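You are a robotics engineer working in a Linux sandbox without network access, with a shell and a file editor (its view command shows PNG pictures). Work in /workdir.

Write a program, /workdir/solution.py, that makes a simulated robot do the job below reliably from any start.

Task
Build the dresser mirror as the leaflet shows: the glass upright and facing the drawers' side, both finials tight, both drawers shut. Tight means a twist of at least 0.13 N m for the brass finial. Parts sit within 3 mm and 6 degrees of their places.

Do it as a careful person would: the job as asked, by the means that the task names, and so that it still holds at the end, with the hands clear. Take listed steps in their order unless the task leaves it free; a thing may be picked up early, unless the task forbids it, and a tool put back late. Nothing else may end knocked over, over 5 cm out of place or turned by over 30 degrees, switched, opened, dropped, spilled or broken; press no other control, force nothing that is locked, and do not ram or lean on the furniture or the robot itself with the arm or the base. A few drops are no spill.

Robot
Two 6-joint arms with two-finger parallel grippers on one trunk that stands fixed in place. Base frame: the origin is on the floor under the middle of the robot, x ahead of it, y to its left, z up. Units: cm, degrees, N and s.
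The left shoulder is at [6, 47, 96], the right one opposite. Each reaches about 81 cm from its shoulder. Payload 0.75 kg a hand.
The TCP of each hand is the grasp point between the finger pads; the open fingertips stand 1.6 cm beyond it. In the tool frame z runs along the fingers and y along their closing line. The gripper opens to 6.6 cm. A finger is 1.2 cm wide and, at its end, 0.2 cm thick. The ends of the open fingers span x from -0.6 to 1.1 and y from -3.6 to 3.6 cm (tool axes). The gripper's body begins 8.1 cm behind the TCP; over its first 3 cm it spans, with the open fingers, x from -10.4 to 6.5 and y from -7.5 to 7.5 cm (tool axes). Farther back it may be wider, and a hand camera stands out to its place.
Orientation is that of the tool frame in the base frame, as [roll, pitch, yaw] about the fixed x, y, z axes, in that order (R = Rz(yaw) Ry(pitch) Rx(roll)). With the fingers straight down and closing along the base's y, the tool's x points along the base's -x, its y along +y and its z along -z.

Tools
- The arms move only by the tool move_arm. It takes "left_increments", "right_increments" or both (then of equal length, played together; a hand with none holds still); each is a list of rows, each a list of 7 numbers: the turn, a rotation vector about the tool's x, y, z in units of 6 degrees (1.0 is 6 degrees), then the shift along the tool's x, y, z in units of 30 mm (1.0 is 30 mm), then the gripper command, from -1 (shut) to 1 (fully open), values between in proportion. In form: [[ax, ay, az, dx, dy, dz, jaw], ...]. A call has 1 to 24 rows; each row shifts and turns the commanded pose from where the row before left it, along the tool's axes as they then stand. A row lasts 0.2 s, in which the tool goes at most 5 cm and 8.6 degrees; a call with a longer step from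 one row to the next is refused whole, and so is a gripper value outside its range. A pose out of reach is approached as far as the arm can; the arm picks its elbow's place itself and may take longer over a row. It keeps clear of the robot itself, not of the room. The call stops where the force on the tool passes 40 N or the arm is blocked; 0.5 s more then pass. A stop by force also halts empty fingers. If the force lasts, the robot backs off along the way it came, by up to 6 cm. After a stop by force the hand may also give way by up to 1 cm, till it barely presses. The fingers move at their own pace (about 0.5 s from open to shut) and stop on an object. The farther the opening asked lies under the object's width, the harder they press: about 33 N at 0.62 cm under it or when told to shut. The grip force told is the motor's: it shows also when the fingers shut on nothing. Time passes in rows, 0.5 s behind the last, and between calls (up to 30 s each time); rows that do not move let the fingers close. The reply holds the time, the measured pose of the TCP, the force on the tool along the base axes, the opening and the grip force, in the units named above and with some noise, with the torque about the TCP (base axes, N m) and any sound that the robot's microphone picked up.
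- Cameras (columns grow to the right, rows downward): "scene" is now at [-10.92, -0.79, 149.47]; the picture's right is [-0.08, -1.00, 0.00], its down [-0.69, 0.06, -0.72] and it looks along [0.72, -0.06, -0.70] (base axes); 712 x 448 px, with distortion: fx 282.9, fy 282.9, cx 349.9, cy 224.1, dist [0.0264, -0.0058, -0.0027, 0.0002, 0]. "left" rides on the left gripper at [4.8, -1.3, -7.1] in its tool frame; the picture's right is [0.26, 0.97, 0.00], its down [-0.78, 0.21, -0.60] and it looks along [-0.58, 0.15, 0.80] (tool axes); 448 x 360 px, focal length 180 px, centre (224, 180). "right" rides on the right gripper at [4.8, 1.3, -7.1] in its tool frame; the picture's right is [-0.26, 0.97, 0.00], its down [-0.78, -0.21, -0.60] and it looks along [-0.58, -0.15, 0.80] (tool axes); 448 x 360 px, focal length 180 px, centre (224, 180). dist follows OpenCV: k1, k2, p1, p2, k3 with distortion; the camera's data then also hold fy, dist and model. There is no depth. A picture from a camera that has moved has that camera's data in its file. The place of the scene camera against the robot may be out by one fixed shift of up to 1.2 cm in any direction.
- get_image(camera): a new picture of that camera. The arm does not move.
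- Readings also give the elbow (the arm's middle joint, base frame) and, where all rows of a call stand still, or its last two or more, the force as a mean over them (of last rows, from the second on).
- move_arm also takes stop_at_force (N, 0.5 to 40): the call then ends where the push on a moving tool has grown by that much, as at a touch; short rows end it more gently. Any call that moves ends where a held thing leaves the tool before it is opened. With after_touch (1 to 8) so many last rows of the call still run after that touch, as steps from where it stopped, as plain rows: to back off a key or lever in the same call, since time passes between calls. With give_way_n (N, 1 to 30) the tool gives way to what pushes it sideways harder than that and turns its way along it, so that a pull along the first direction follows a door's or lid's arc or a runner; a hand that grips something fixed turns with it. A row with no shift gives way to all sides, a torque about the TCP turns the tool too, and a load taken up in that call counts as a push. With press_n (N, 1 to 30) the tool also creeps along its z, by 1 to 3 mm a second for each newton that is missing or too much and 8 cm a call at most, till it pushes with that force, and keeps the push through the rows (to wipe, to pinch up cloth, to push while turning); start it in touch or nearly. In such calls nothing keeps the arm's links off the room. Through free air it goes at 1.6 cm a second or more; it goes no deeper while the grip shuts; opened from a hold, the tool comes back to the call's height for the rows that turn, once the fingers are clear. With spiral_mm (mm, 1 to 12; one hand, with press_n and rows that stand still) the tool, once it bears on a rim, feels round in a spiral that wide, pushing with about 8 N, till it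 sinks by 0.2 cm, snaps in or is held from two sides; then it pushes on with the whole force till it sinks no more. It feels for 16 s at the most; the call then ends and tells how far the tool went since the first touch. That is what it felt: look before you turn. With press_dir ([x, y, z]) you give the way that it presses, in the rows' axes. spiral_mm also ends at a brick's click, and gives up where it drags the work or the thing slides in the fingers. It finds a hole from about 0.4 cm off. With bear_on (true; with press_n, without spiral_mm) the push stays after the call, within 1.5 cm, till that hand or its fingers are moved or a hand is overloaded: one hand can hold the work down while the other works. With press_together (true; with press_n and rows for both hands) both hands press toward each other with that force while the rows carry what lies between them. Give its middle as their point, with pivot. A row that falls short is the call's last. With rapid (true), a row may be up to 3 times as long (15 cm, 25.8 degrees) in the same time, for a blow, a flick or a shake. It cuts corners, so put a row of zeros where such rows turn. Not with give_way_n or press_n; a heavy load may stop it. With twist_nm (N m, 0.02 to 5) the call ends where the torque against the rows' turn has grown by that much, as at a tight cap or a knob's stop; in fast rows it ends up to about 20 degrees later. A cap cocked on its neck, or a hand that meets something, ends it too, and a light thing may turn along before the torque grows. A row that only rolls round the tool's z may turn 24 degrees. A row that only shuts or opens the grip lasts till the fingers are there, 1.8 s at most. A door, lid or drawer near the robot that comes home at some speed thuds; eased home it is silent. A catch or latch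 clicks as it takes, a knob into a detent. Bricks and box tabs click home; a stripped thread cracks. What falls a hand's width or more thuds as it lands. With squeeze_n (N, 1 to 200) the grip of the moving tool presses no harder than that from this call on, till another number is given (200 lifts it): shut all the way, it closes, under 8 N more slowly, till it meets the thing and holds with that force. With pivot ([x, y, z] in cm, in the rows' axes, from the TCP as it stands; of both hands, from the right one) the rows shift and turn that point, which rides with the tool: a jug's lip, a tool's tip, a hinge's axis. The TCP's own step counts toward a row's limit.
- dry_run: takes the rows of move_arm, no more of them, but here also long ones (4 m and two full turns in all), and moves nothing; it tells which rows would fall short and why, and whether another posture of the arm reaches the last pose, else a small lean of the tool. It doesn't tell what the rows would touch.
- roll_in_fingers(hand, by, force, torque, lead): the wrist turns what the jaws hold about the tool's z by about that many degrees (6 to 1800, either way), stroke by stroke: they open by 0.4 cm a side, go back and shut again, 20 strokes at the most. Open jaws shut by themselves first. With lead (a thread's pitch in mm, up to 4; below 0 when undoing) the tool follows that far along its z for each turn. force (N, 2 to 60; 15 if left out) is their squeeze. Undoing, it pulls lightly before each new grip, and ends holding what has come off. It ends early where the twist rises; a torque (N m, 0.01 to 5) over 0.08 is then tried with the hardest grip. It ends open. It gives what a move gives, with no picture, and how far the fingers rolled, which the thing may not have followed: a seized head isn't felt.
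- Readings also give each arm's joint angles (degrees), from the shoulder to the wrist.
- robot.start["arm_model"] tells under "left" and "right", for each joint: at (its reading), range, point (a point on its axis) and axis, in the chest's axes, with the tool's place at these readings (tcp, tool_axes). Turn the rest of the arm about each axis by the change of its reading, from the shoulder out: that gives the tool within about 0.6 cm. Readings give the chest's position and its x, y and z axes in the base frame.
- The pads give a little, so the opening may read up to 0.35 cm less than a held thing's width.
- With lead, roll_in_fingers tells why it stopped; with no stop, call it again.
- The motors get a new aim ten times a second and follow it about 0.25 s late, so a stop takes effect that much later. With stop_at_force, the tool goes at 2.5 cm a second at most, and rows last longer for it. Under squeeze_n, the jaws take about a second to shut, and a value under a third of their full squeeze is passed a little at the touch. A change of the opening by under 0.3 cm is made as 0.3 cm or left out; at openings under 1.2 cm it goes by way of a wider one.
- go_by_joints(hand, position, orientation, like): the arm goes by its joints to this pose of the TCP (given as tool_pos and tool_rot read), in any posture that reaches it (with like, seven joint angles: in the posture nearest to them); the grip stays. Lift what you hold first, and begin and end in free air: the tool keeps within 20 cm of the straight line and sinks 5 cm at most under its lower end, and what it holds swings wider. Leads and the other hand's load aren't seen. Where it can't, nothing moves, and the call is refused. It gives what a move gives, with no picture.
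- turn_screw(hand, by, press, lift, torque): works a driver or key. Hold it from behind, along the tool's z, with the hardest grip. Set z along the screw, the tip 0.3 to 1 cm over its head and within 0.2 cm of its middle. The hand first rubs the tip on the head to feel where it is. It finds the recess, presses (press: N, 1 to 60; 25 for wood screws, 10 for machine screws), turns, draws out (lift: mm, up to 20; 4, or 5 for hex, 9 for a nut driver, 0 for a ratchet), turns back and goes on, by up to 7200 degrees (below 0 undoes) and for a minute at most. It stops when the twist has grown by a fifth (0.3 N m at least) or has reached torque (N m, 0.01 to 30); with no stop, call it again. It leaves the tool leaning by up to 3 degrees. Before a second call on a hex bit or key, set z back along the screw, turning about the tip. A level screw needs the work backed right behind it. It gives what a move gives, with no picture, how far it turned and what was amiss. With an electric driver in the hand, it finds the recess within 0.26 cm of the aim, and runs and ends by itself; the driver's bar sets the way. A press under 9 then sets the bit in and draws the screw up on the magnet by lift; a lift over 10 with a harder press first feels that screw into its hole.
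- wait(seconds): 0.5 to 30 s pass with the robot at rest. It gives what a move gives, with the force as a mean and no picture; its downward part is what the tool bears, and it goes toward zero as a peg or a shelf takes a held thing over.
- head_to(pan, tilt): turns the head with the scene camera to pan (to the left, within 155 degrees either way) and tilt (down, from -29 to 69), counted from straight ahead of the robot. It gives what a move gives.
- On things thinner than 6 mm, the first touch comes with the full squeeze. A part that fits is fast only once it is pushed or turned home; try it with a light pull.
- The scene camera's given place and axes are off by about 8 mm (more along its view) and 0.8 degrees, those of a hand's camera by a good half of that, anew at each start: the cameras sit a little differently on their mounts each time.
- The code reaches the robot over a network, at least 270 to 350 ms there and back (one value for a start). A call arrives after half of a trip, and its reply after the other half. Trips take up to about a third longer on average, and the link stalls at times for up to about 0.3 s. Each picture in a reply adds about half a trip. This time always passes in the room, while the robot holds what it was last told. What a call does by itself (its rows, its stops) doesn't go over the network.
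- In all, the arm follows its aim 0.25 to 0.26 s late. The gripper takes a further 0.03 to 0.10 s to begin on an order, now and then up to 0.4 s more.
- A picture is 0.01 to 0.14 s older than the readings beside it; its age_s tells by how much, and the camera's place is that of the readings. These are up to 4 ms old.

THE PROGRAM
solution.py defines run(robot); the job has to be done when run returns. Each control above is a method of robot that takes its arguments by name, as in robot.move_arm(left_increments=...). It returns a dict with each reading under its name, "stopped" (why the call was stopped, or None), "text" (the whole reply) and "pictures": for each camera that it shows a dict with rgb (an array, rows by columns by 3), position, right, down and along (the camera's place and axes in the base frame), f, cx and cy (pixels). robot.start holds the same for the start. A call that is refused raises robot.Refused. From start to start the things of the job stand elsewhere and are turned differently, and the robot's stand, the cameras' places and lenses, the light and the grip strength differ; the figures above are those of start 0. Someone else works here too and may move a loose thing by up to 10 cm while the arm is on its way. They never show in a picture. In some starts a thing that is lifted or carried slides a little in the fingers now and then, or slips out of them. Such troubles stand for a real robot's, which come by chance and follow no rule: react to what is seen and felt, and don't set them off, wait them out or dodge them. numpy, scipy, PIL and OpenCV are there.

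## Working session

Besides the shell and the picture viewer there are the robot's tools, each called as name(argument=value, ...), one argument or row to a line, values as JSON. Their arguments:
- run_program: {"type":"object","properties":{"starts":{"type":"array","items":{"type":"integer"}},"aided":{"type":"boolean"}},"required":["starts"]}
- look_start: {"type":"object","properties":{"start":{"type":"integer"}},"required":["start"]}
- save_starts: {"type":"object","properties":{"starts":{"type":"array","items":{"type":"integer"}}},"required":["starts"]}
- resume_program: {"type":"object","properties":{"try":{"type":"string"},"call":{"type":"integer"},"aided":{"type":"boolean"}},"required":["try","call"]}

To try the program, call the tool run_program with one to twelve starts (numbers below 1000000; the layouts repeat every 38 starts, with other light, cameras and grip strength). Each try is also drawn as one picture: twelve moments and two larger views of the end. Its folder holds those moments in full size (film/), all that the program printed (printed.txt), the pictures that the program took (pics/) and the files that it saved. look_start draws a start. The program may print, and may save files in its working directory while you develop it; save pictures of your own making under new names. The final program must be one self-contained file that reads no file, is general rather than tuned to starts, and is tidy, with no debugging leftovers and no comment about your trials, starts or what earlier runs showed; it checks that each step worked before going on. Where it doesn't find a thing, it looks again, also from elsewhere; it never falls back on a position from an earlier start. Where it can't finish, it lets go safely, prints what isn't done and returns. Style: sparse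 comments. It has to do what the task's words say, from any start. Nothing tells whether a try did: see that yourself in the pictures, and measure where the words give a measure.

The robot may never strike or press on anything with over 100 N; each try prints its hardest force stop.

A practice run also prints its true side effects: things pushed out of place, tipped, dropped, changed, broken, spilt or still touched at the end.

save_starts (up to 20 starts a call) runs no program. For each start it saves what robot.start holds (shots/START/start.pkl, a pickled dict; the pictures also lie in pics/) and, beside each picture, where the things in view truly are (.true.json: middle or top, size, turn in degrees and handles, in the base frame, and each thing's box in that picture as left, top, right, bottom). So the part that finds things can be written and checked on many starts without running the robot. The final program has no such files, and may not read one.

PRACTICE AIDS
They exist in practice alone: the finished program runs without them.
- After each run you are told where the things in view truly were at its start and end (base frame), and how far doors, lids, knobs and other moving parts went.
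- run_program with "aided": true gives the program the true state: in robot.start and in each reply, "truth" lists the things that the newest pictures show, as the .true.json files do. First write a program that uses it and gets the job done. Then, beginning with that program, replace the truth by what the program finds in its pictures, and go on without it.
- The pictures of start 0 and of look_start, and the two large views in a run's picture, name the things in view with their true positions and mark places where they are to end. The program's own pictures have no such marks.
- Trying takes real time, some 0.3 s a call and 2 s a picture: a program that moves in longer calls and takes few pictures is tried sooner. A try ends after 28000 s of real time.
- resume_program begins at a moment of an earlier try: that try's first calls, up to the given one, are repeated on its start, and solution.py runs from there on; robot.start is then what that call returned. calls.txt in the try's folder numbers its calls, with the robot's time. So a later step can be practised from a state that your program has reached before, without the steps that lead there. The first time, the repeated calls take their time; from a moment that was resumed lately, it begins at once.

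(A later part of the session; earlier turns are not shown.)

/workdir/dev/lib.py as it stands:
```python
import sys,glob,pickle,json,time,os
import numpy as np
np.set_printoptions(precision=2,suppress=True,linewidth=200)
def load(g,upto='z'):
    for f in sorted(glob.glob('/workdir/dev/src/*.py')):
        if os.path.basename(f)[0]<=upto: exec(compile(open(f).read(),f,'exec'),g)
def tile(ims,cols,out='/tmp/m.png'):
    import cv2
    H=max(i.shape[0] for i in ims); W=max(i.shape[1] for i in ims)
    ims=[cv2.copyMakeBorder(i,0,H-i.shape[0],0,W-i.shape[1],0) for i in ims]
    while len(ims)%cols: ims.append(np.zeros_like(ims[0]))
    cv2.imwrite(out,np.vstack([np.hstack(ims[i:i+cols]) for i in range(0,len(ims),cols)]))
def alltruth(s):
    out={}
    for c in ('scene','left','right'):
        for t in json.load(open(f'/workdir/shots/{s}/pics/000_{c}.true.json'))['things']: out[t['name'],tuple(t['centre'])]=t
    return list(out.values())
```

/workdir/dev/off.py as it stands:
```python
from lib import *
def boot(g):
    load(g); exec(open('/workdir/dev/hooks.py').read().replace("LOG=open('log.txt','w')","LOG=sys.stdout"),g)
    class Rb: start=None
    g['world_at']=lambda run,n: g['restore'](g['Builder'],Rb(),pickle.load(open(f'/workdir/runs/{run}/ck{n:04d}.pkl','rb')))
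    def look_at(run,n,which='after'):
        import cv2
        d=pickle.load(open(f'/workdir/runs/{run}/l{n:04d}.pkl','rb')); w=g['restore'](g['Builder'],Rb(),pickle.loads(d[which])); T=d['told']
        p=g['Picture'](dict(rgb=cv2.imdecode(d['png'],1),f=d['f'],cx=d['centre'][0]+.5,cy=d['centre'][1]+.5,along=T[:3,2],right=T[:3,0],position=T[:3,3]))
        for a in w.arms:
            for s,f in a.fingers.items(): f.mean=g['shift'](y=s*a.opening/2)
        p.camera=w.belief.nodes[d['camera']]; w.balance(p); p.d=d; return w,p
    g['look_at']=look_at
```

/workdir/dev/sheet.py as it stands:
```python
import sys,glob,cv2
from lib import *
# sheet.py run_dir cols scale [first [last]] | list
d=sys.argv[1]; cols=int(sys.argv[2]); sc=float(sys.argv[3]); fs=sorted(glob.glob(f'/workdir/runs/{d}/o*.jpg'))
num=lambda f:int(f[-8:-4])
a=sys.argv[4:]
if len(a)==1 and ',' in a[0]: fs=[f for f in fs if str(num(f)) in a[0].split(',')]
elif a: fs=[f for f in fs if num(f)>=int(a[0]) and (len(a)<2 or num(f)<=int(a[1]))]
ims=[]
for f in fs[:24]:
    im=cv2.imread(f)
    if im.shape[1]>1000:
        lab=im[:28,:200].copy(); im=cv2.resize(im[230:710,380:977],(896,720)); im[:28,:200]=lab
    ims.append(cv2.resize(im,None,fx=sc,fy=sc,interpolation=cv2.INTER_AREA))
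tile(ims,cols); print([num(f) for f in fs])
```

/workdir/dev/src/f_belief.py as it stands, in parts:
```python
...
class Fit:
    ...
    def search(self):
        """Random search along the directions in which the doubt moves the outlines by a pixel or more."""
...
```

```bash
cd /workdir/dev; cat > trk.py <<'P'
import pickle,glob,sys
run,a,b=sys.argv[1],int(sys.argv[2]),int(sys.argv[3]); names=sys.argv[4].split(','); last=None
for f in sorted(glob.glob(f'/workdir/runs/{run}/l0*.pkl')):
    n=int(f[-8:-4])
    if a<=n<=b:
        d=pickle.load(open(f,'rb')); s=' '.join(f"{t['name'].split()[-1][:3]}{t['centre']}y{t['yaw']:.0f}t{t['tilt']}" for t in d['truth'] if t['name'].split()[-1] in names).replace(', ',',')
        if s!=last: print(n,s)
        last=s
P
python3 trk.py 022_start13 230 392 plinth,finial; ./lg 022_start13 354 368 " look " 140
```

```text
231 pli[40.9,-3.8,77.8]y-91t0 fin[42.2,-12.6,102.7]y-105t2 fin[37.0,-38.7,76.1]y-63t90
233 pli[40.9,-3.8,77.8]y-91t0 fin[42.0,-12.5,101.8]y-106t2 fin[37.0,-38.7,76.1]y-63t90
234 pli[40.9,-3.8,77.8]y-91t0 fin[42.0,-12.6,101.7]y-106t2 fin[37.0,-38.7,76.1]y-63t90
236 pli[40.9,-3.8,77.8]y-91t0 fin[42.1,-12.6,100.8]y-105t0 fin[37.0,-38.7,76.1]y-63t90
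239 pli[40.9,-3.8,77.8]y-91t0 fin[42.2,-12.6,100.8]y-105t0 fin[37.0,-38.7,76.1]y-63t90
244 pli[40.9,-3.8,77.8]y-91t0 fin[42.0,-12.6,100.8]y-105t0 fin[37.0,-38.7,76.1]y-63t90
256 pli[40.9,-3.8,77.8]y-91t0 fin[42.0,-12.6,100.8]y-63t0 fin[37.0,-38.7,76.1]y-63t90
262 pli[40.9,-3.8,77.8]y-91t0 fin[42.0,-12.6,100.7]y-22t0 fin[37.0,-38.7,76.1]y-63t90
267 pli[40.9,-3.8,77.8]y-91t0 fin[42.0,-12.6,100.6]y18t0 fin[37.0,-38.7,76.1]y-63t90
272 pli[40.9,-3.8,77.8]y-91t0 fin[42.0,-12.6,100.5]y59t0 fin[37.0,-38.7,76.1]y-63t90
277 pli[40.9,-3.8,77.8]y-91t0 fin[42.0,-12.6,100.4]y100t0 fin[37.0,-38.7,76.1]y-63t90
282 pli[40.9,-3.8,77.8]y-91t0 fin[42.0,-12.6,100.3]y140t0 fin[37.0,-38.7,76.1]y-63t90
287 pli[40.9,-3.8,77.8]y-91t0 fin[42.0,-12.6,100.2]y-129t0 fin[37.0,-38.7,76.1]y-63t90
292 pli[40.9,-3.8,77.8]y-91t0 fin[42.0,-12.6,100.2]y-130t0 fin[37.0,-38.7,76.1]y-63t90
309 pli[40.9,-3.8,77.8]y-91t0 fin[42.0,-12.6,100.2]y-130t0 fin[36.9,-38.8,79.9]y-62t90
312 pli[40.9,-3.8,77.8]y-91t0 fin[42.0,-12.6,100.2]y-130t0 fin[42.4,5.3,103.2]y-180t1
314 pli[40.9,-3.8,77.8]y-91t0 fin[42.0,-12.6,100.2]y-130t0 fin[42.4,5.3,103.1]y-180t1
316 pli[40.9,-3.8,77.8]y-91t0 fin[42.0,-12.6,100.2]y-130t0 fin[42.4,5.0,101.8]y180t1
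317 pli[40.9,-3.8,77.8]y-91t0 fin[42.0,-12.6,100.2]y-130t0 fin[42.4,5.0,101.7]y180t1
321 pli[40.9,-3.8,77.8]y-91t0 fin[42.0,-12.6,100.2]y-130t0 fin[42.4,4.9,100.9]y180t0
322 pli[40.9,-3.8,77.8]y-91t0 fin[42.0,-12.6,100.2]y-130t0 fin[42.4,4.9,100.8]y180t0
324 pli[40.9,-3.8,77.8]y-91t0 fin[42.0,-12.6,100.2]y-130t0 fin[42.3,4.9,100.8]y-180t0
339 pli[41.2,-3.1,77.8]y-92t0 fin[42.1,-11.9,100.2]y-130t0 fin[42.6,5.7,100.8]y-141t0
344 pli[41.3,-2.5,77.8]y-92t0 fin[42.2,-11.3,100.2]y-131t0 fin[42.9,6.3,100.7]y-108t0
357 pli[41.4,-2.4,77.8]y-92t0 fin[42.2,-11.2,100.2]y-131t0 fin[42.9,6.3,100.6]y-64t0
362 pli[41.6,-1.8,77.8]y-94t0 fin[42.3,-10.6,100.2]y-132t0 fin[43.4,6.9,100.5]y-25t0
367 pli[41.7,-1.5,77.8]y-94t0 fin[42.3,-10.4,100.2]y-132t0 fin[43.5,7.1,100.4]y10t0
372 pli[41.9,-1.0,77.8]y-94t0 fin[42.4,-9.9,100.2]y-133t0 fin[43.8,7.5,100.3]y51t0
377 pli[41.9,-1.0,77.8]y-95t0 fin[42.4,-10.2,100.5]y-133t1 fin[43.8,7.5,100.8]y-180t1
382 pli[42.5,-0.7,77.8]y-100t0 fin[42.2,-10.0,100.4]y-138t1 fin[45.2,7.5,100.7]y173t1
387 pli[42.5,-0.7,77.8]y-100t0 fin[42.2,-10.0,100.3]y-138t1 fin[45.1,7.5,100.6]y167t1
392 pli[42.8,-0.8,77.8]y-101t0 fin[42.2,-10.1,100.3]y-140t1 fin[45.6,7.3,100.6]y165t1
[354]   mv l 6 at [ 42.4   6.6 101.6] miss [ 0.06 -0.03 -0.03 -0.    0.02  0.  ] F [13.4, -14.2, 5.4] w 4.79
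[354]   reached [ 0.05 -0.05  0.03]
[355]   screw 319 None twist -0.03 2.27 [ 42.07   6.38 101.64]
[357]   finial [[0.03 0.01 0.64]] 2.65987003460012
[359]   mv l 12 at [ 42.4   6.6 101.8] miss [ 0.07 -0.05  0.21 -0.21 -0.12 -0.08] F [12.8, -13.5, 4.7] w 4.79
[360]   screw 319 None twist -0.05 2.31 [ 42.4    6.73 101.73]
[362]   finial [[-0.15  0.08  0.58]] 3.5468625131220506
[364]   mv l 12 at [ 42.8   7.1 101.5] miss [ 0.02 -0.03 -0.06 -0.25  0.    0.02] F [13.4, -14.4, 3.9] w 4.79
[365]   screw 319 None twist -0.02 2.27 [ 42.61   7.09 101.53]
[367]   finial [[-0.13  0.05  0.48]] 4.43398826330748
```

```bash
cd /workdir/dev; python3 - <<'P'
import glob,re
import numpy as np
rows={'free':[], 'long':[], 'short':[]}
for f in sorted(glob.glob('/workdir/runs/022_*/log.txt')):
    for l in open(f):
        m=re.search(r'mv (\w) \d+ at \[([^\]]*)\]',l)
        if m: at=np.array(m.group(2).split(),float)
        m=re.search(r'screw (-?\d+) (.*) twist (\S+) (\S+) \[([^\]]*)\]',l)
        if m:
            d=np.array(m.group(5).split(),float)-at; k='free' if m.group(2)=='None' and int(m.group(1))>100 else 'long' if int(m.group(1))>50 else 'short'
            rows[k].append([int(m.group(1)),float(m.group(3)),*d, m.group(2)!='None'])
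np.set_printoptions(precision=2,suppress=True,linewidth=200)
r=np.array(rows['free']); print(len(r),r.mean(0),r.std(0))
for k in('long','short'): print(k); print(np.array(rows[k]).T)
P
./lg 022_start20 180 200 " look \|CHECK" 170; python3 trk.py 022_start20 180 260 mirror
```

```text
108 [319.27  -0.03   0.02  -0.18  -0.02   0.  ] [0.44 0.02 0.25 0.12 0.09 0.  ]
long
[[269.   274.   269.   257.   279.   236.   276.   266.   290.   262.   273.   260.   277.   270.   279.   253.   279.   236.  ]
 [  0.21   0.21   0.27   0.25   0.18   0.26   0.35   0.36   0.3    0.37   0.07   0.27   0.06   0.32   0.05   0.25   0.12   0.18]
 [ -0.32   0.31   0.36  -0.14   0.38  -0.07   0.24  -0.13   0.27  -0.08   0.14  -0.25   0.1   -0.01   0.22   0.01   0.26  -0.31]
 [ -0.3   -0.36  -0.22  -0.24  -0.12  -0.42  -0.24  -0.3   -0.22  -0.14  -0.13  -0.59  -0.13   0.04  -0.04  -0.14  -0.07  -0.65]
 [  0.89   0.23   0.56   0.24   0.44   0.67   0.42   0.32   0.35   0.43   0.32   0.34   0.77   0.27   0.63   0.55   0.73   0.57]
 [  1.     1.     1.     1.     1.     1.     1.     1.     1.     1.     1.     1.     1.     1.     1.     1.     1.     1.  ]]
short
[[ 3.   10.    5.    8.   13.   44.    6.   12.    3.    1.    5.    2.    7.   13.   11.    3.   11.    7.    9.   12.   25.  ]
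 [ 0.05  0.23  0.02  0.27 -0.02 -0.26  0.18  0.15  0.03  0.31 -0.    0.24  0.02  0.24 -0.04  0.26 -0.03  0.23  0.24 -0.04  0.24]
 [ 0.08 -0.07 -0.05 -0.03  0.02  0.35  0.02 -0.09 -0.04  0.06 -0.09  0.02  0.02 -0.06 -0.03  0.06 -0.02  0.05 -0.05 -0.02  0.02]
 [ 0.14  0.03 -0.06  0.01 -0.06  0.31  0.    0.    0.06  0.01  0.04  0.11 -0.02  0.2  -0.02  0.07  0.04  0.12  0.04 -0.04  0.19]
 [ 0.01  0.02 -0.01 -0.05 -0.04  0.26  0.05  0.08 -0.07 -0.01  0.05  0.02  0.04 -0.08 -0.01 -0.11 -0.1   0.05  0.02  0.04 -0.06]
 [ 1.    1.    1.    1.    1.    0.    1.    1.    1.    1.    1.    1.    1.    1.    1.    1.    1.    1.    1.    1.    1.  ]]
[180]   mv r 36 at [ 63.5 -16.9  90.3] miss [ 0.1  -0.07 -0.51  0.01  0.36  0.13] F [-2.4, -0.7, 1.9] w 4.09
[182]   mv r 12 at [ 63.6 -14.3  88.9] miss [-0.15  0.15 -0.6   0.13  0.53  0.24] F [-14.1, -5.2, 2.3] w 4.09
[184]   mv r 12 at [ 63.8 -14.4  89.4] miss [ 0.08  0.05 -0.11 -0.34  0.26 -0.07] F [-15.4, -5.7, 2.5] w 4.09
[184]   near [-0.08  0.07  0.11]
[185]   mv r 6 at [ 63.8 -12.5  88.4] miss [-0.13  0.06  0.06  0.09 -0.07  0.19] F [-15.2, -5.9, 2.0] w 4.09
[185]   reached [ 0.08 -0.13  0.  ]
[186]   jaw r 0.0 -> 1.48 33.9 [ 63.87 -12.47  88.45]
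[188]   mv r 8 at [ 63.5 -12.5  88.6] miss [-0.4   0.   -1.82 -1.53  0.29  1.04] F [3.2, 1.7, -11.2] w 1.43
[188]   lag [ 0.4  -0.    1.82]
[189]   mv r 4 at [ 64.1 -12.1  90.3] miss [-0.47  0.41 -0.24 -0.27  1.15  0.43] F [-21.0, -5.5, -0.5] w 1.44
[189]   lag [-0.23 -0.36  0.19]
[190]   mv r 4 at [ 63.6 -12.2  90.2] miss [-0.24  0.27 -2.22 -0.65  2.12  0.01] F [28.2, 11.9, -9.3] w 1.4
[191]   sits [-0.33  0.01  0.26] Support(share=np.float64(0.8597685500340366), amount=np.float64(146.9), merit=np.float32(105.7215))
[192] move_arm  | stopped in row 4 (right hand): the force on the tool passed its limit at 40 N (the readings are from after the stop); the commanded pose is now the meas
[192] TROUBLE the right arm was stopped in row 4 (right hand): the force on the tool passed its limit at 40 N (the readings are from after the stop)
[194]   mv r 12 at [ 61.  -33.7  91.5] miss [ 0.02 -0.02 -0.43 -0.34  0.5  -0.13] F [12.2, 0.6, -5.6] w 1.33
[196]   mv r 12 at [ 61.  -33.6  88.4] miss [-0.02 -0.01 -0.26 -0.34  0.33  0.15] F [1.3, -0.6, 1.4] w 1.33
[197]   mv r 5 at [ 61.1 -33.7  88.1] miss [ 0.08 -0.15  0.18  0.33 -0.15 -0.15] F [1.6, 0.2, 2.3] w 1.33
[198]   jaw r 4.08 -> 4.04 0.1 [ 61.15 -33.71  88.14]
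[200]   mv r 6 at [ 59.6 -37.8  90.4] miss [ 0.09  0.11  0.03  0.29 -0.38 -0.06] F [10.2, -0.8, -4.9] w 4.04
181 mir[63.8,-8.3,82.0]y-88t0
191 mir[63.6,-8.2,83.7]y-92t2
195 mir[62.2,-30.3,84.2]y-112t6
201 mir[62.3,-29.7,81.1]y-110t0
212 mir[62.3,-29.8,84.5]y-111t0
215 mir[38.6,2.5,98.0]y-88t2
218 mir[38.5,2.5,97.8]y-88t2
220 mir[39.4,2.3,97.5]y-88t1
223 mir[42.0,2.3,97.8]y-88t1
224 mir[42.0,2.3,97.9]y-88t1
227 mir[41.9,2.4,96.4]y-88t1
230 mir[41.9,2.4,89.5]y-88t0
235 mir[41.9,2.3,89.4]y-88t0
```

```bash
cd /workdir/dev; awk '/plan drawer.*direct/{p=1} p' ../runs/022_start20/log.txt | grep "plan\|felt\|misfit\|lined \[\|TROUBLE the\|gaze" | cut -c1-90 | tr -d ' ' | tr '\n' ' ' | cut -c1-1500; echo; python3 trk.py 022_start20 455 530 plinth,drawer | sed 's/dra\[63.5,38.2,76.7\]y161t0//'
```

```text
[443]plandrawerleft28cost1.5take0.7direct [458]gazeoffblind87 [462]lined[[0.63,0.02,0.18]] [463]lined[[-0.1,-0.03,0.04]] [464]felt[[0.14,-8.3,0.17]] [466]misfit[[-0.06,-8.55,0.25]] [468]gazeoffblind86 [472]lined[[0.17,0.29,-0.0]] [473]lined[[0.1,-0.03,0.02]] [474]felt[[0.12,-8.4,0.2]] [476]misfit[[0.06,-8.46,0.22]] [478]gazeoffblind87 [482]lined[[0.09,0.1,-0.01]] [483]lined[[-0.06,0.04,0.09]] [484]felt[[0.03,-8.36,0.08]] [486]misfit[[-0.04,-8.46,0.09]] [490]lined[[0.19,0.13,-0.04]] [491]lined[[-0.16,-0.07,-0.02]] [492]lined[[-0.01,0.07,-0.04]] [493]felt[[0.08,-8.34,0.22]] [495]misfit[[-0.24,-8.57,0.23]] [499]lined[[0.32,0.36,-0.05]] [500]lined[[-0.03,-0.06,0.0]] [501]felt[[0.12,-8.43,0.01]] [503]misfit[[-0.1,-8.58,0.04]] [505]gazeoffblind86 [509]lined[[0.19,0.19,0.05]] [510]lined[[0.16,-0.02,-0.05]] [511]lined[[0.04,0.02,0.07]] [512]felt[[0.27,-8.25,0.18]] [514]misfit[[0.23,-8.21,0.19]] [515]felt[[0.23,-3.84,0.18]] [517]misfit[[0.2,-3.71,0.97]] 

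456 pli[40.3,4.1,77.8]y-85t0  dra[27.5,6.2,79.0]y-86t6
459 pli[40.3,4.1,77.8]y-85t0  dra[27.5,6.1,79.0]y-86t6
461 pli[40.3,4.1,77.8]y-85t0  dra[28.8,6.3,78.2]y-85t2
465 pli[40.3,4.1,77.8]y-85t0  dra[29.5,6.8,78.2]y-84t2
469 pli[40.3,4.1,77.8]y-85t0  dra[28.0,6.7,78.1]y-85t2
471 pli[40.3,4.1,77.8]y-85t0  dra[29.1,7.1,78.1]y-86t1
472 pli[40.3,4.1,77.8]y-85t0  dra[29.1,7.0,78.1]y-86t1
475 pli[40.3,4.1,77.8]y-85t0  dra[29.5,7.0,78.2]y-84t1
479 pli[40.3,4.1,77.8]y-85t0  dra[27.9,7.1,78.0]y-85t1
481 pli[40.3,4.1,77.8]y-85t0  dra[28.9,7.0,78.2]y-85t0
485 pli[40.3,4.1,77.8]y-85t0  dra[29.5,7.1,78.1]y-84t1
486 pli[40.3,4.1,77.8]y-85t0  dra[29.5,7.0,78.1]y-84t1
489 pli[40.3,4.1,77.8]y-85t0  dra[29.0,6.9,78.3]y-86t0
494 pli[40.3,4.1,77.8]y-85t0  dra[29.5,7.0,78.2]y-84t1
498 pli[40.3,4.1,77.8]y-85t0  dra[29.2,6.7,78.0]y-86t0
502 pli[40.3,4.1,77.8]y-85t0  dra[29.5,6.9,78.0]y-84t1
506 pli[40.3,4.1,77.8]y-85t0  dra[28.2,6.6,78.0]y-85t1
508 pli[40.3,4.1,77.8]y-85t0  dra[29.1,6.7,78.2]y-86t1
513 pli[40.3,4.1,77.8]y-85t0  dra[29.9,6.8,78.2]y-85t0
516 pli[40.3,4.1,77.8]y-85t0  dra[34.2,7.1,78.1]y-85t0
521 pli[40.3,4.1,77.8]y-85t0  dra[34.2,7.1,78.1]y-85t2
```

```bash
cd /workdir/dev; python3 sheet.py 022_start20 2 0.75 471,472,481,482
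```

```text
[471, 472, 481, 482]
```

View /tmp/m.png

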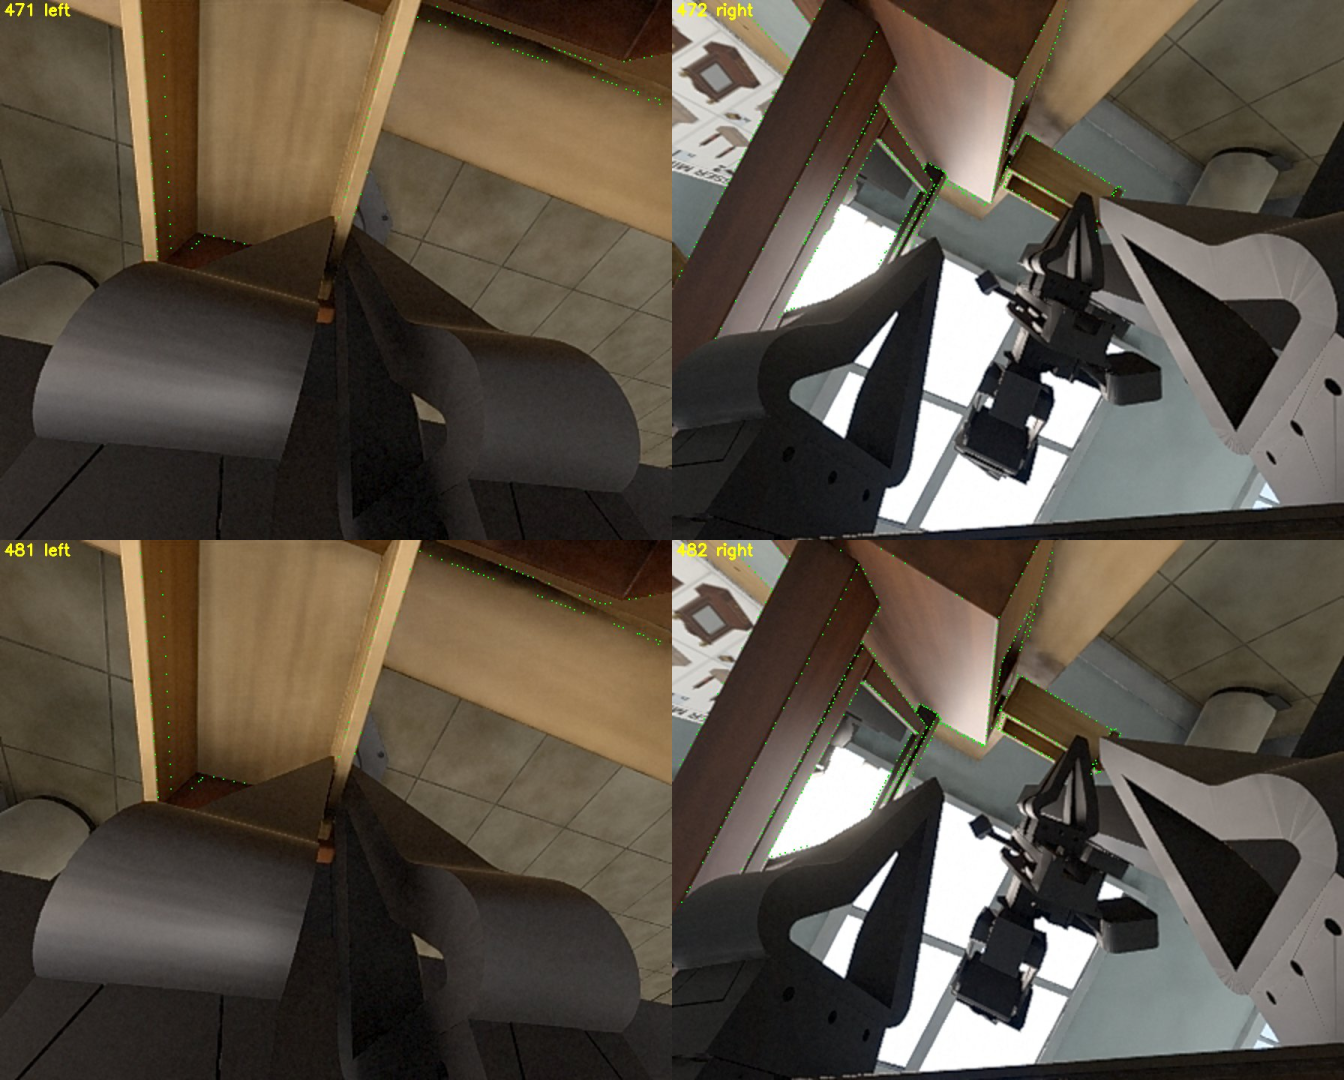

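```bash
cd /workdir/dev; cat zoom.py; cat cal.py; ./lg 022_start20 443 460 "  mv " 140
```

```text
import sys; sys.path.insert(0,'/workdir/dev')
from off import *
boot(globals())
# zoom.py run half_cm what n,n,...   what: held | kind
run,half,what=sys.argv[1],float(sys.argv[2]),sys.argv[3]; ims=[]
for n in map(int,sys.argv[4].split(',')):
    try: w,p=look_at(run,n)
    except FileNotFoundError: continue
    C=p.camera.pose()
    if what=='held': part=[a.held for a in w.arms if a.held][0]; pt=apply(part.pose(),MATING[part.kind][0])
    else: part=min([q for q in w.of_kind(what) if q.known],key=lambda q:norm(q.middle()-C[:3,3])); pt=part.middle()
    c=p.project(C,pt); r=half*p.f/norm(pt-C[:3,3]); k=150/r
    M=np.array([[k,0,150-k*c[0]],[0,k,150-k*c[1]]]); im=cv2.warpAffine((255*(p.rgb[...,::-1]/255.)**.6).astype('u1'),M,(300,300),flags=cv2.INTER_CUBIC)
    frames,items=w.placed()
    for i,f in enumerate(frames):
        if isinstance(f,Part):
            o=Outline(p,C,items,i)
            if len(o.points):
                for u,v in p.project(C,apply(f.pose(),o.points))@M[:,:2].T+M[:,2]: cv2.circle(im,(int(u),int(v)),1,(0,255,0),-1)
    g=w.plinth.pose()[:3,:3].T@unit(pt-C[:3,3]); cv2.putText(im,f"{n} {np.round(g,1)}",(3,14),0,.45,(0,255,255),1); ims.append(im)
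tile(ims,min(len(ims),int(sys.argv[5]) if len(sys.argv)>5 else 5))
import sys; sys.path.insert(0,'/workdir/dev')
from off import *
boot(globals())
from scipy.spatial import cKDTree
from multiprocessing import Pool
def faces(kind):
    sh=SHAPES[kind]; ids={}; rows=[]
    for k,s in enumerate(sh.solids):
        n=len(s.corners)//2
        def fid(f):
            key=(k,'side' if n>=12 and f<n and kind not in('mirror','rail') or (n in(12,) and f<n) else 'arc' if n==13 and f in range(1,11) else tuple(np.round(s.normals[f],1)+0))
            return ids.setdefault(key,(len(ids),s.offsets[f]))[0]
        for p,q,f,g in s.edges:
            m=max(1,round(norm(q-p)/(0.1 if kind=='finial' else .3 if kind=='board' else .2)+0.013)); rows+=[(fid(f),fid(g))]*m
    return ids,np.array(rows),cKDTree(sh.points)
FA={k:faces(k) for k in SHAPES}
def one(f):
    run,n=f.split('/')[-2],int(f[-8:-4]); out=[]
    try: w,p=look_at(run,n)
    except Exception as e: return out
    if p.camera is w.head: return out
    for part in w.known():
        s=p.d['support'].get(w.belief.nodes.index(part))
        if not s or s[0]<.6 or s[1]<50 or norm(part.middle()-p.camera.pose()[:3,3])>(45 if part.kind=='board' else 30): continue
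        frames,items=w.placed(); C=p.camera.pose(); T=part.pose(); ids,rows,tree=FA[part.kind]; sh=part.shape
        o=Outline(p,C,items,frames.index(part)); i=tree.query(o.points)[1]; pts=apply(T,o.points)
        G=p.pixel_jacobian(C,pts); J=np.einsum('ni,nij->nj',o.normal,G)
        off,wt=p.nearest_edge(p.project(C,pts),o.normal,o.hue,1.2)
        M=np.stack([sh.face_a[i],sh.face_b[i],sh.tangents[i]],1); smooth=~sh.sharp[i]
        M[smooth,1]=np.cross(M[smooth,0],M[smooth,2]); Mi=np.linalg.inv(M); A=np.zeros((len(i),len(ids)))
        g=J[:,:3]@T[:3,:3]
        np.add.at(A,(np.arange(len(i)),rows[i,0]),np.einsum('ni,ni->n',g,Mi[:,:,0])); np.add.at(A,(np.arange(len(i)),rows[i,1]),np.einsum('ni,ni->n',g,Mi[:,:,1])*~smooth)
        N=np.column_stack([J@adjoint(pose(None,pts.mean(0)))*spread6(.12,.7),.3*(o.clearness==1)])
        out.append((part.kind,A.astype('f4'),N,off,wt,i,norm(part.middle()-C[:3,3]),f,s[0]))
    return out
if __name__=='__main__':
    fs=sorted(sum([glob.glob(f'/workdir/runs/{r}*/l0*.pkl') for r in sys.argv[2:]],[]))[::int(sys.argv[1])]
    data=sum(Pool(2).map(one,fs,8),[])
    for kind in SHAPES:
        D=[d for d in data if d[0]==kind]; ids=FA[kind][0]; n=len(ids); x=np.zeros(n)
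        if not D: continue
        zs=[np.zeros(7)]*len(D)
        for it in range(4):
            H=np.eye(n)/.1**2; b=np.zeros(n); Ws=[]
            for (k,A,N,off,wt,*_),z in zip(D,zs):
                W=wt/(1+((off-A@x-N@z)/(1.5 if it==0 else .6))**2)/2**2; Ws.append(W)
                K=np.linalg.inv(np.eye(7)+N.T*W@N); AW=A.T*W; B=AW@N
                H+=(AW@A-B@K@B.T)/3; b+=(AW@off-B@K@(N.T*W@off))/3
            x=np.linalg.solve(H,b); zs=[np.linalg.solve(np.eye(7)+d[2].T*W@d[2],d[2].T*W@(d[3]-d[1]@x)) for d,W in zip(D,Ws)]
        sd=np.sqrt(np.diag(np.linalg.inv(H))); print('==',kind,len(D),'dil %.2f'%(.3*np.mean([z[6] for z in zs])),'support %.2f'%np.mean([d[8] for d in D]))
        last=None; line=''
        for (k,nm),(j,o) in ids.items():
            if sd[j]<.05 and abs(x[j])>.025:
                nm=nm if isinstance(nm,str) else ''.join((('-' if v<0 else '+')+a) for v,a in zip(nm,'xyz') if abs(v)>.5)
                line+=(f' |{k}:' if k!=last else '')+f' {nm}{o:.2f}{x[j]:+.2f}'; last=k
        print(line)
        cnt=np.zeros(len(FA[kind][1])); good=cnt.copy()
        for d in D: np.add.at(cnt,d[5],1); np.add.at(good,d[5],d[4]>.1)
        names={j:(k,nm if isinstance(nm,str) else ''.join((('-' if v<0 else '+')+a) for v,a in zip(nm,'xyz') if abs(v)>.5)) for (k,nm),(j,o) in ids.items()}; e={}
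        for r,c,g in zip(FA[kind][1],cnt,good): e[tuple(r)]=e.get(tuple(r),0)+np.array([c,g])
        print('  missing:',[(names[r[0]][0],names[r[0]][1]+'/'+names[r[1]][1],int(v[0]),round(v[1]/v[0],2)) for r,v in sorted(e.items(),key=lambda t:t[1][1]-t[1][0])[:7]],int(cnt.sum()))
[443] CHECKPOINT step 1019.2
[443] plan drawer left 28 cost 1.5 take 0.7 direct
[445] look left boa:0.78/54 dra:0.76/181  pli err[ 0.3 -0.7  0.3] t0
[447] look left boa:0.74/38 dra:0.78/154  pli err[ 0.3 -0.7  0.3] t0
[447]   near [ 0.03 -0.06 -0.04]
[448]   reached [-0.01  0.09 -0.07]
[449]   jaw l 0.0 -> 0.29 32.8 [37.31 64.96 77.24]
[452] look left boa:0.74/47 dra:0.69/85  dra err[ 0.6 -0.4  0.2] t1 pli err[ 0.3 -0.7  0.3] t0
[452]   sits [ 0.09  0.03 -0.08] Support(share=np.float64(0.6858147713950762), amount=np.float64(85.3), merit=np.float32(19.829493))
[456] look left pli:0.50/12 dra:0.81/90  dra err[ 0.6 -0.2  0.8] t6 pli err[ 0.3 -0.7  0.3] t0
[456]   sits [ 0.35 -0.07 -0.25] Support(share=np.float64(0.8113839285714285), amount=np.float64(89.6), merit=np.float32(63.318874))
[458]   gaze off blind 87
[459] look right boa:0.49/45 pli:0.56/131 mir:0.94/150 upr:0.91/40 upr:0.67/92 dra:0.85/105  dra err[ 0.5 -0.2  0.2] t6 pli err[ 0.3 -0.7  0
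```

```bash
cd /workdir/dev; wc -l src/*; ls; cat mk.sh ex10.py hooks.py
```

```text
   129 src/a_geometry.py
    99 src/b_solids.py
    80 src/c_parts.py
    74 src/d_robot.py
   132 src/e_vision.py
   202 src/f_belief.py
   161 src/g_arm.py
   140 src/h_space.py
   165 src/i_world.py
   198 src/j_find.py
   148 src/k_grasp.py
   267 src/m_skills.py
    86 src/n_plinth.py
   409 src/p_build.py
  2290 total
base0.py
cal.py
ex1.py
ex10.py
ex11.py
ex12.py
ex2.py
ex3.py
ex4.py
ex5.py
ex6.py
ex7.py
ex8.py
ex9.py
fitdev.py
fpar.json
hooks.py
kin.py
lg
lib.py
mk.sh
mont.py
mounts.npy
off.py
par.json
par.py
res.sh
sheet.py
src
tries.py
trk.py
zoom.py
#!/bin/sh
cd /workdir/dev; cat src/*.py hooks.py "$@" > ../solution.py; python3 -m py_compile ../solution.py && echo built; date
_run,_Builder=run,Builder
def run(robot):
    def job(w):
        global Builder
        Builder=lambda r:w
        _run(robot)
    guarded(robot,job)
# ---- dev only
import pickle, time, traceback, os
np.set_printoptions(precision=2,suppress=True,linewidth=200)
LOG=open('log.txt','w'); DEV=dict(calls=0,pics=0,truth=None,t0=time.process_time())
def say(*a): print(f"[{DEV['calls']}]",*a,file=LOG,flush=True)
def deg6(d): return np.round(d/[1,1,1,DEG,DEG,DEG],2)
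def truth_items(tr):
    out=[]; by=[t for t in tr if 'board' in t['name']]; byaw=by[0]['yaw']*DEG
    for t in tr:
        n=t['name'].split()[-1]; c=np.array(t['centre'],float); B=pose(rot(Z*t['yaw']*DEG),[c[0],c[1],74.9])
        if n in('plinth','rail','mirror','board'): out.append((n,B))
        if n=='drawer' and t['tilt']==0: out.append((n,B@shift(0,-3.25,0)))
        if n=='upright': out.append((n,pose(frame(rot(Z*byaw)@-X,Z),c)@shift(z=-8.45)))
    return out
_call=World.call
def call(self,name,**a):
    r=_call(self,name,**a); DEV['calls']+=1; DEV['reply']=r
    if 'truth' in r and name=='get_image': DEV['truth']=r['truth']
    opts={k:v for k,v in a.items() if 'increments' not in k}
    if name!='get_image':
        t=' '.join(l for l in r['text'].split('\n') if not l.startswith(('left_','right_','chest','head pan','clock','hardest','stops so')) and 'joints allow' not in l)
        if t.strip() or name=='roll_in_fingers': say(name,opts if name=='roll_in_fingers' else '','|',t[:600],[k for k in r if not k.startswith(('left','right','chest'))] if name=='roll_in_fingers' else '')
    return r
World.call=call
def overlay(w,pic,tag=''):
    im=cv2.resize((255*(pic.rgb[...,::-1]/255.)**.7).astype(np.uint8),None,fx=2,fy=2,interpolation=cv2.INTER_CUBIC)
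    frames,items=w.placed(); C=pic.camera.pose()
    for k,f in enumerate(frames):
        if isinstance(f,Part):
            o=Outline(pic,C,items,k)
            if len(o.points):
                for u,v in pic.project(C,apply(f.pose(),o.points))[::2]: im[max(int(2*v+.5),0):int(2*v+2.5),max(int(2*u+.5),0):int(2*u+2.5)]=(0,255,0)
    cv2.putText(im,f"{DEV['calls']} {tag}",(5,20),0,.7,(0,255,255),2)
    cv2.imwrite(f"o{DEV['calls']:04d}.jpg",im,[1,85])
def versus_truth(w,parts):
    out=''
    if DEV['truth']:
        for p in parts:
            cs=[t for t in DEV['truth'] if t['name'].split()[-1]==p.kind]
            if cs and p.known:
                m=p.middle(); t=min(cs,key=lambda t:norm(m-t['centre'])); out+=f" {p.kind[:3]} err{np.round(m-t['centre'],1)} t{t['tilt']}"
    return out
_absorb=World.absorb
def absorb(self,pic):
    before=pickle.dumps(state_of(self)); r=_absorb(self,pic)
    if self.robot and hasattr(self.robot,'move_arm'):
        pickle.dump(dict(before=before,after=pickle.dumps(state_of(self)),png=cv2.imencode('.png',pic.rgb)[1],f=pic.f,centre=pic.centre,told=pic.told,camera=self.belief.nodes.index(pic.camera),truth=DEV['truth'],
            support={self.belief.nodes.index(k):tuple(v) for k,v in r.items()}),open(f"l{DEV['calls']:04d}.pkl",'wb'))
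    else: return r
    who=[a.name for a in self.arms if a.camera is pic.camera] or ['head']
    say('look',who[0],' '.join(f"{p.kind[:3]}:{s.share:.2f}/{s.amount:.0f}" for p,s in r.items() if s.amount),versus_truth(self,[a.held for a in self.arms if a.held]+[self.plinth]))
    overlay(self,pic,who[0]); return r
World.absorb=absorb
_find=find
def find(w,part,pictures,near=None,share=0.68):
    t=time.process_time(); r=_find(w,part,pictures,near,share)
    say('find',part.kind,r,[(round(t[0]),round(float(t[1]),2)) for t in w.trials[:3]],part.middle(),versus_truth(w,[part]),'%.1fs'%(time.process_time()-t)); return r
def checkpoint(w,name):
    pickle.dump(state_of(w),open(f"ck{DEV['calls']:04d}.pkl",'wb')); say('CHECKPOINT',name,DEV.get('reply',{}).get('clock'))
def state_of(w):
    return dict(P=w.belief.P,means=[n.mean for n in w.belief.nodes],parents=[w.belief.nodes.index(n.parent) if getattr(n,'parent',None) else None for n in w.belief.nodes],
      parts=[{k:v for k,v in vars(p).items() if k not in('belief','parent','mean','slot','shape','boxes')} for p in [w.board]+w.parts],
      arms=[dict(aim=a.aim,lead=a.lead,trim=a.trim,jaw=a.jaw,adrift=a.adrift,opening=a.opening,read=a.joints.read,held=w.parts.index(a.held) if a.held else None,grasp=tuple(a.grasp) if a.grasp else None) for a in w.arms],
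      head_told=w.head_told,white={w.belief.nodes.index(k):v for k,v in w.white.items()},calls=DEV['calls'])
def restore(cls,robot,state):
    class Dummy: start=None
    keep=Arm.take_reading; Arm.take_reading=lambda s,r:None; w=cls(robot); Arm.take_reading=keep
    w.belief.P=state['P']
    for n,m,p in zip(w.belief.nodes,state['means'],state['parents']):
        n.mean=m
        if isinstance(n,Frame): n.parent=None if p is None else w.belief.nodes[p]
    for p,d in zip([w.board]+w.parts,state['parts']): vars(p).update(d)
    for a,d in zip(w.arms,state['arms']):
        a.aim,a.lead,a.trim,a.jaw,a.opening,a.joints.read=d['aim'],d['lead'],d['trim'],d['jaw'],d['opening'],d['read']
        a.adrift=True; a.held=None if d['held'] is None else w.parts[d['held']]; a.grasp=Grasp(*d['grasp']) if d['grasp'] else None
    w.head_told=state['head_told']; w.white={w.belief.nodes[k]:v for k,v in state['white'].items()}; DEV['calls']=state['calls']
    return w
_follow=Arm.follow
def follow(self,path,keep_lead=False):
    r=_follow(self,path,keep_lead); G=forward(self.side,np.asarray(path)[-1])
    say('  mv',self.name[0],len(path),'at',np.round(self.pose()[:3,3],1),'miss',deg6(gap(G,self.pose())),'F',DEV['reply'][self.name+'_contact_force'],'w',self.opening); return r
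Arm.follow=follow
_set_jaw=Arm.set_jaw
def set_jaw(self,o,**k):
    r=_set_jaw(self,o,**k); say('  jaw',self.name[0],round(float(o),2),'->',self.opening,DEV['reply'][self.name+'_finger_force'],self.pose()[:3,3]); return r
Arm.set_jaw=set_jaw
_anchor=Arm.anchor
def anchor(self):
    T=self.pose(); n=DEV['calls']; _anchor(self); d=deg6(gap(T,self.pose()))
    if n==DEV['calls']: say('  ANCHOR REFUSED')
    elif np.abs(d[:3]).max()>.15 or np.abs(d[3:]).max()>.5: say('  anchor moved',d)
Arm.anchor=anchor
def guarded(robot,job):
    w=restore(Builder,robot,STATE) if 'STATE' in globals() else Builder(robot)
    if 'STATE' in globals():
        for a in w.arms:
            for s,f in a.fingers.items(): f.mean=shift(y=s*a.opening/2)
    try: job(w)
    except Exception:
        say(traceback.format_exc()); print(traceback.format_exc()[-200:])
    checkpoint(w,'end'); say('cpu',time.process_time()-DEV['t0'])
```

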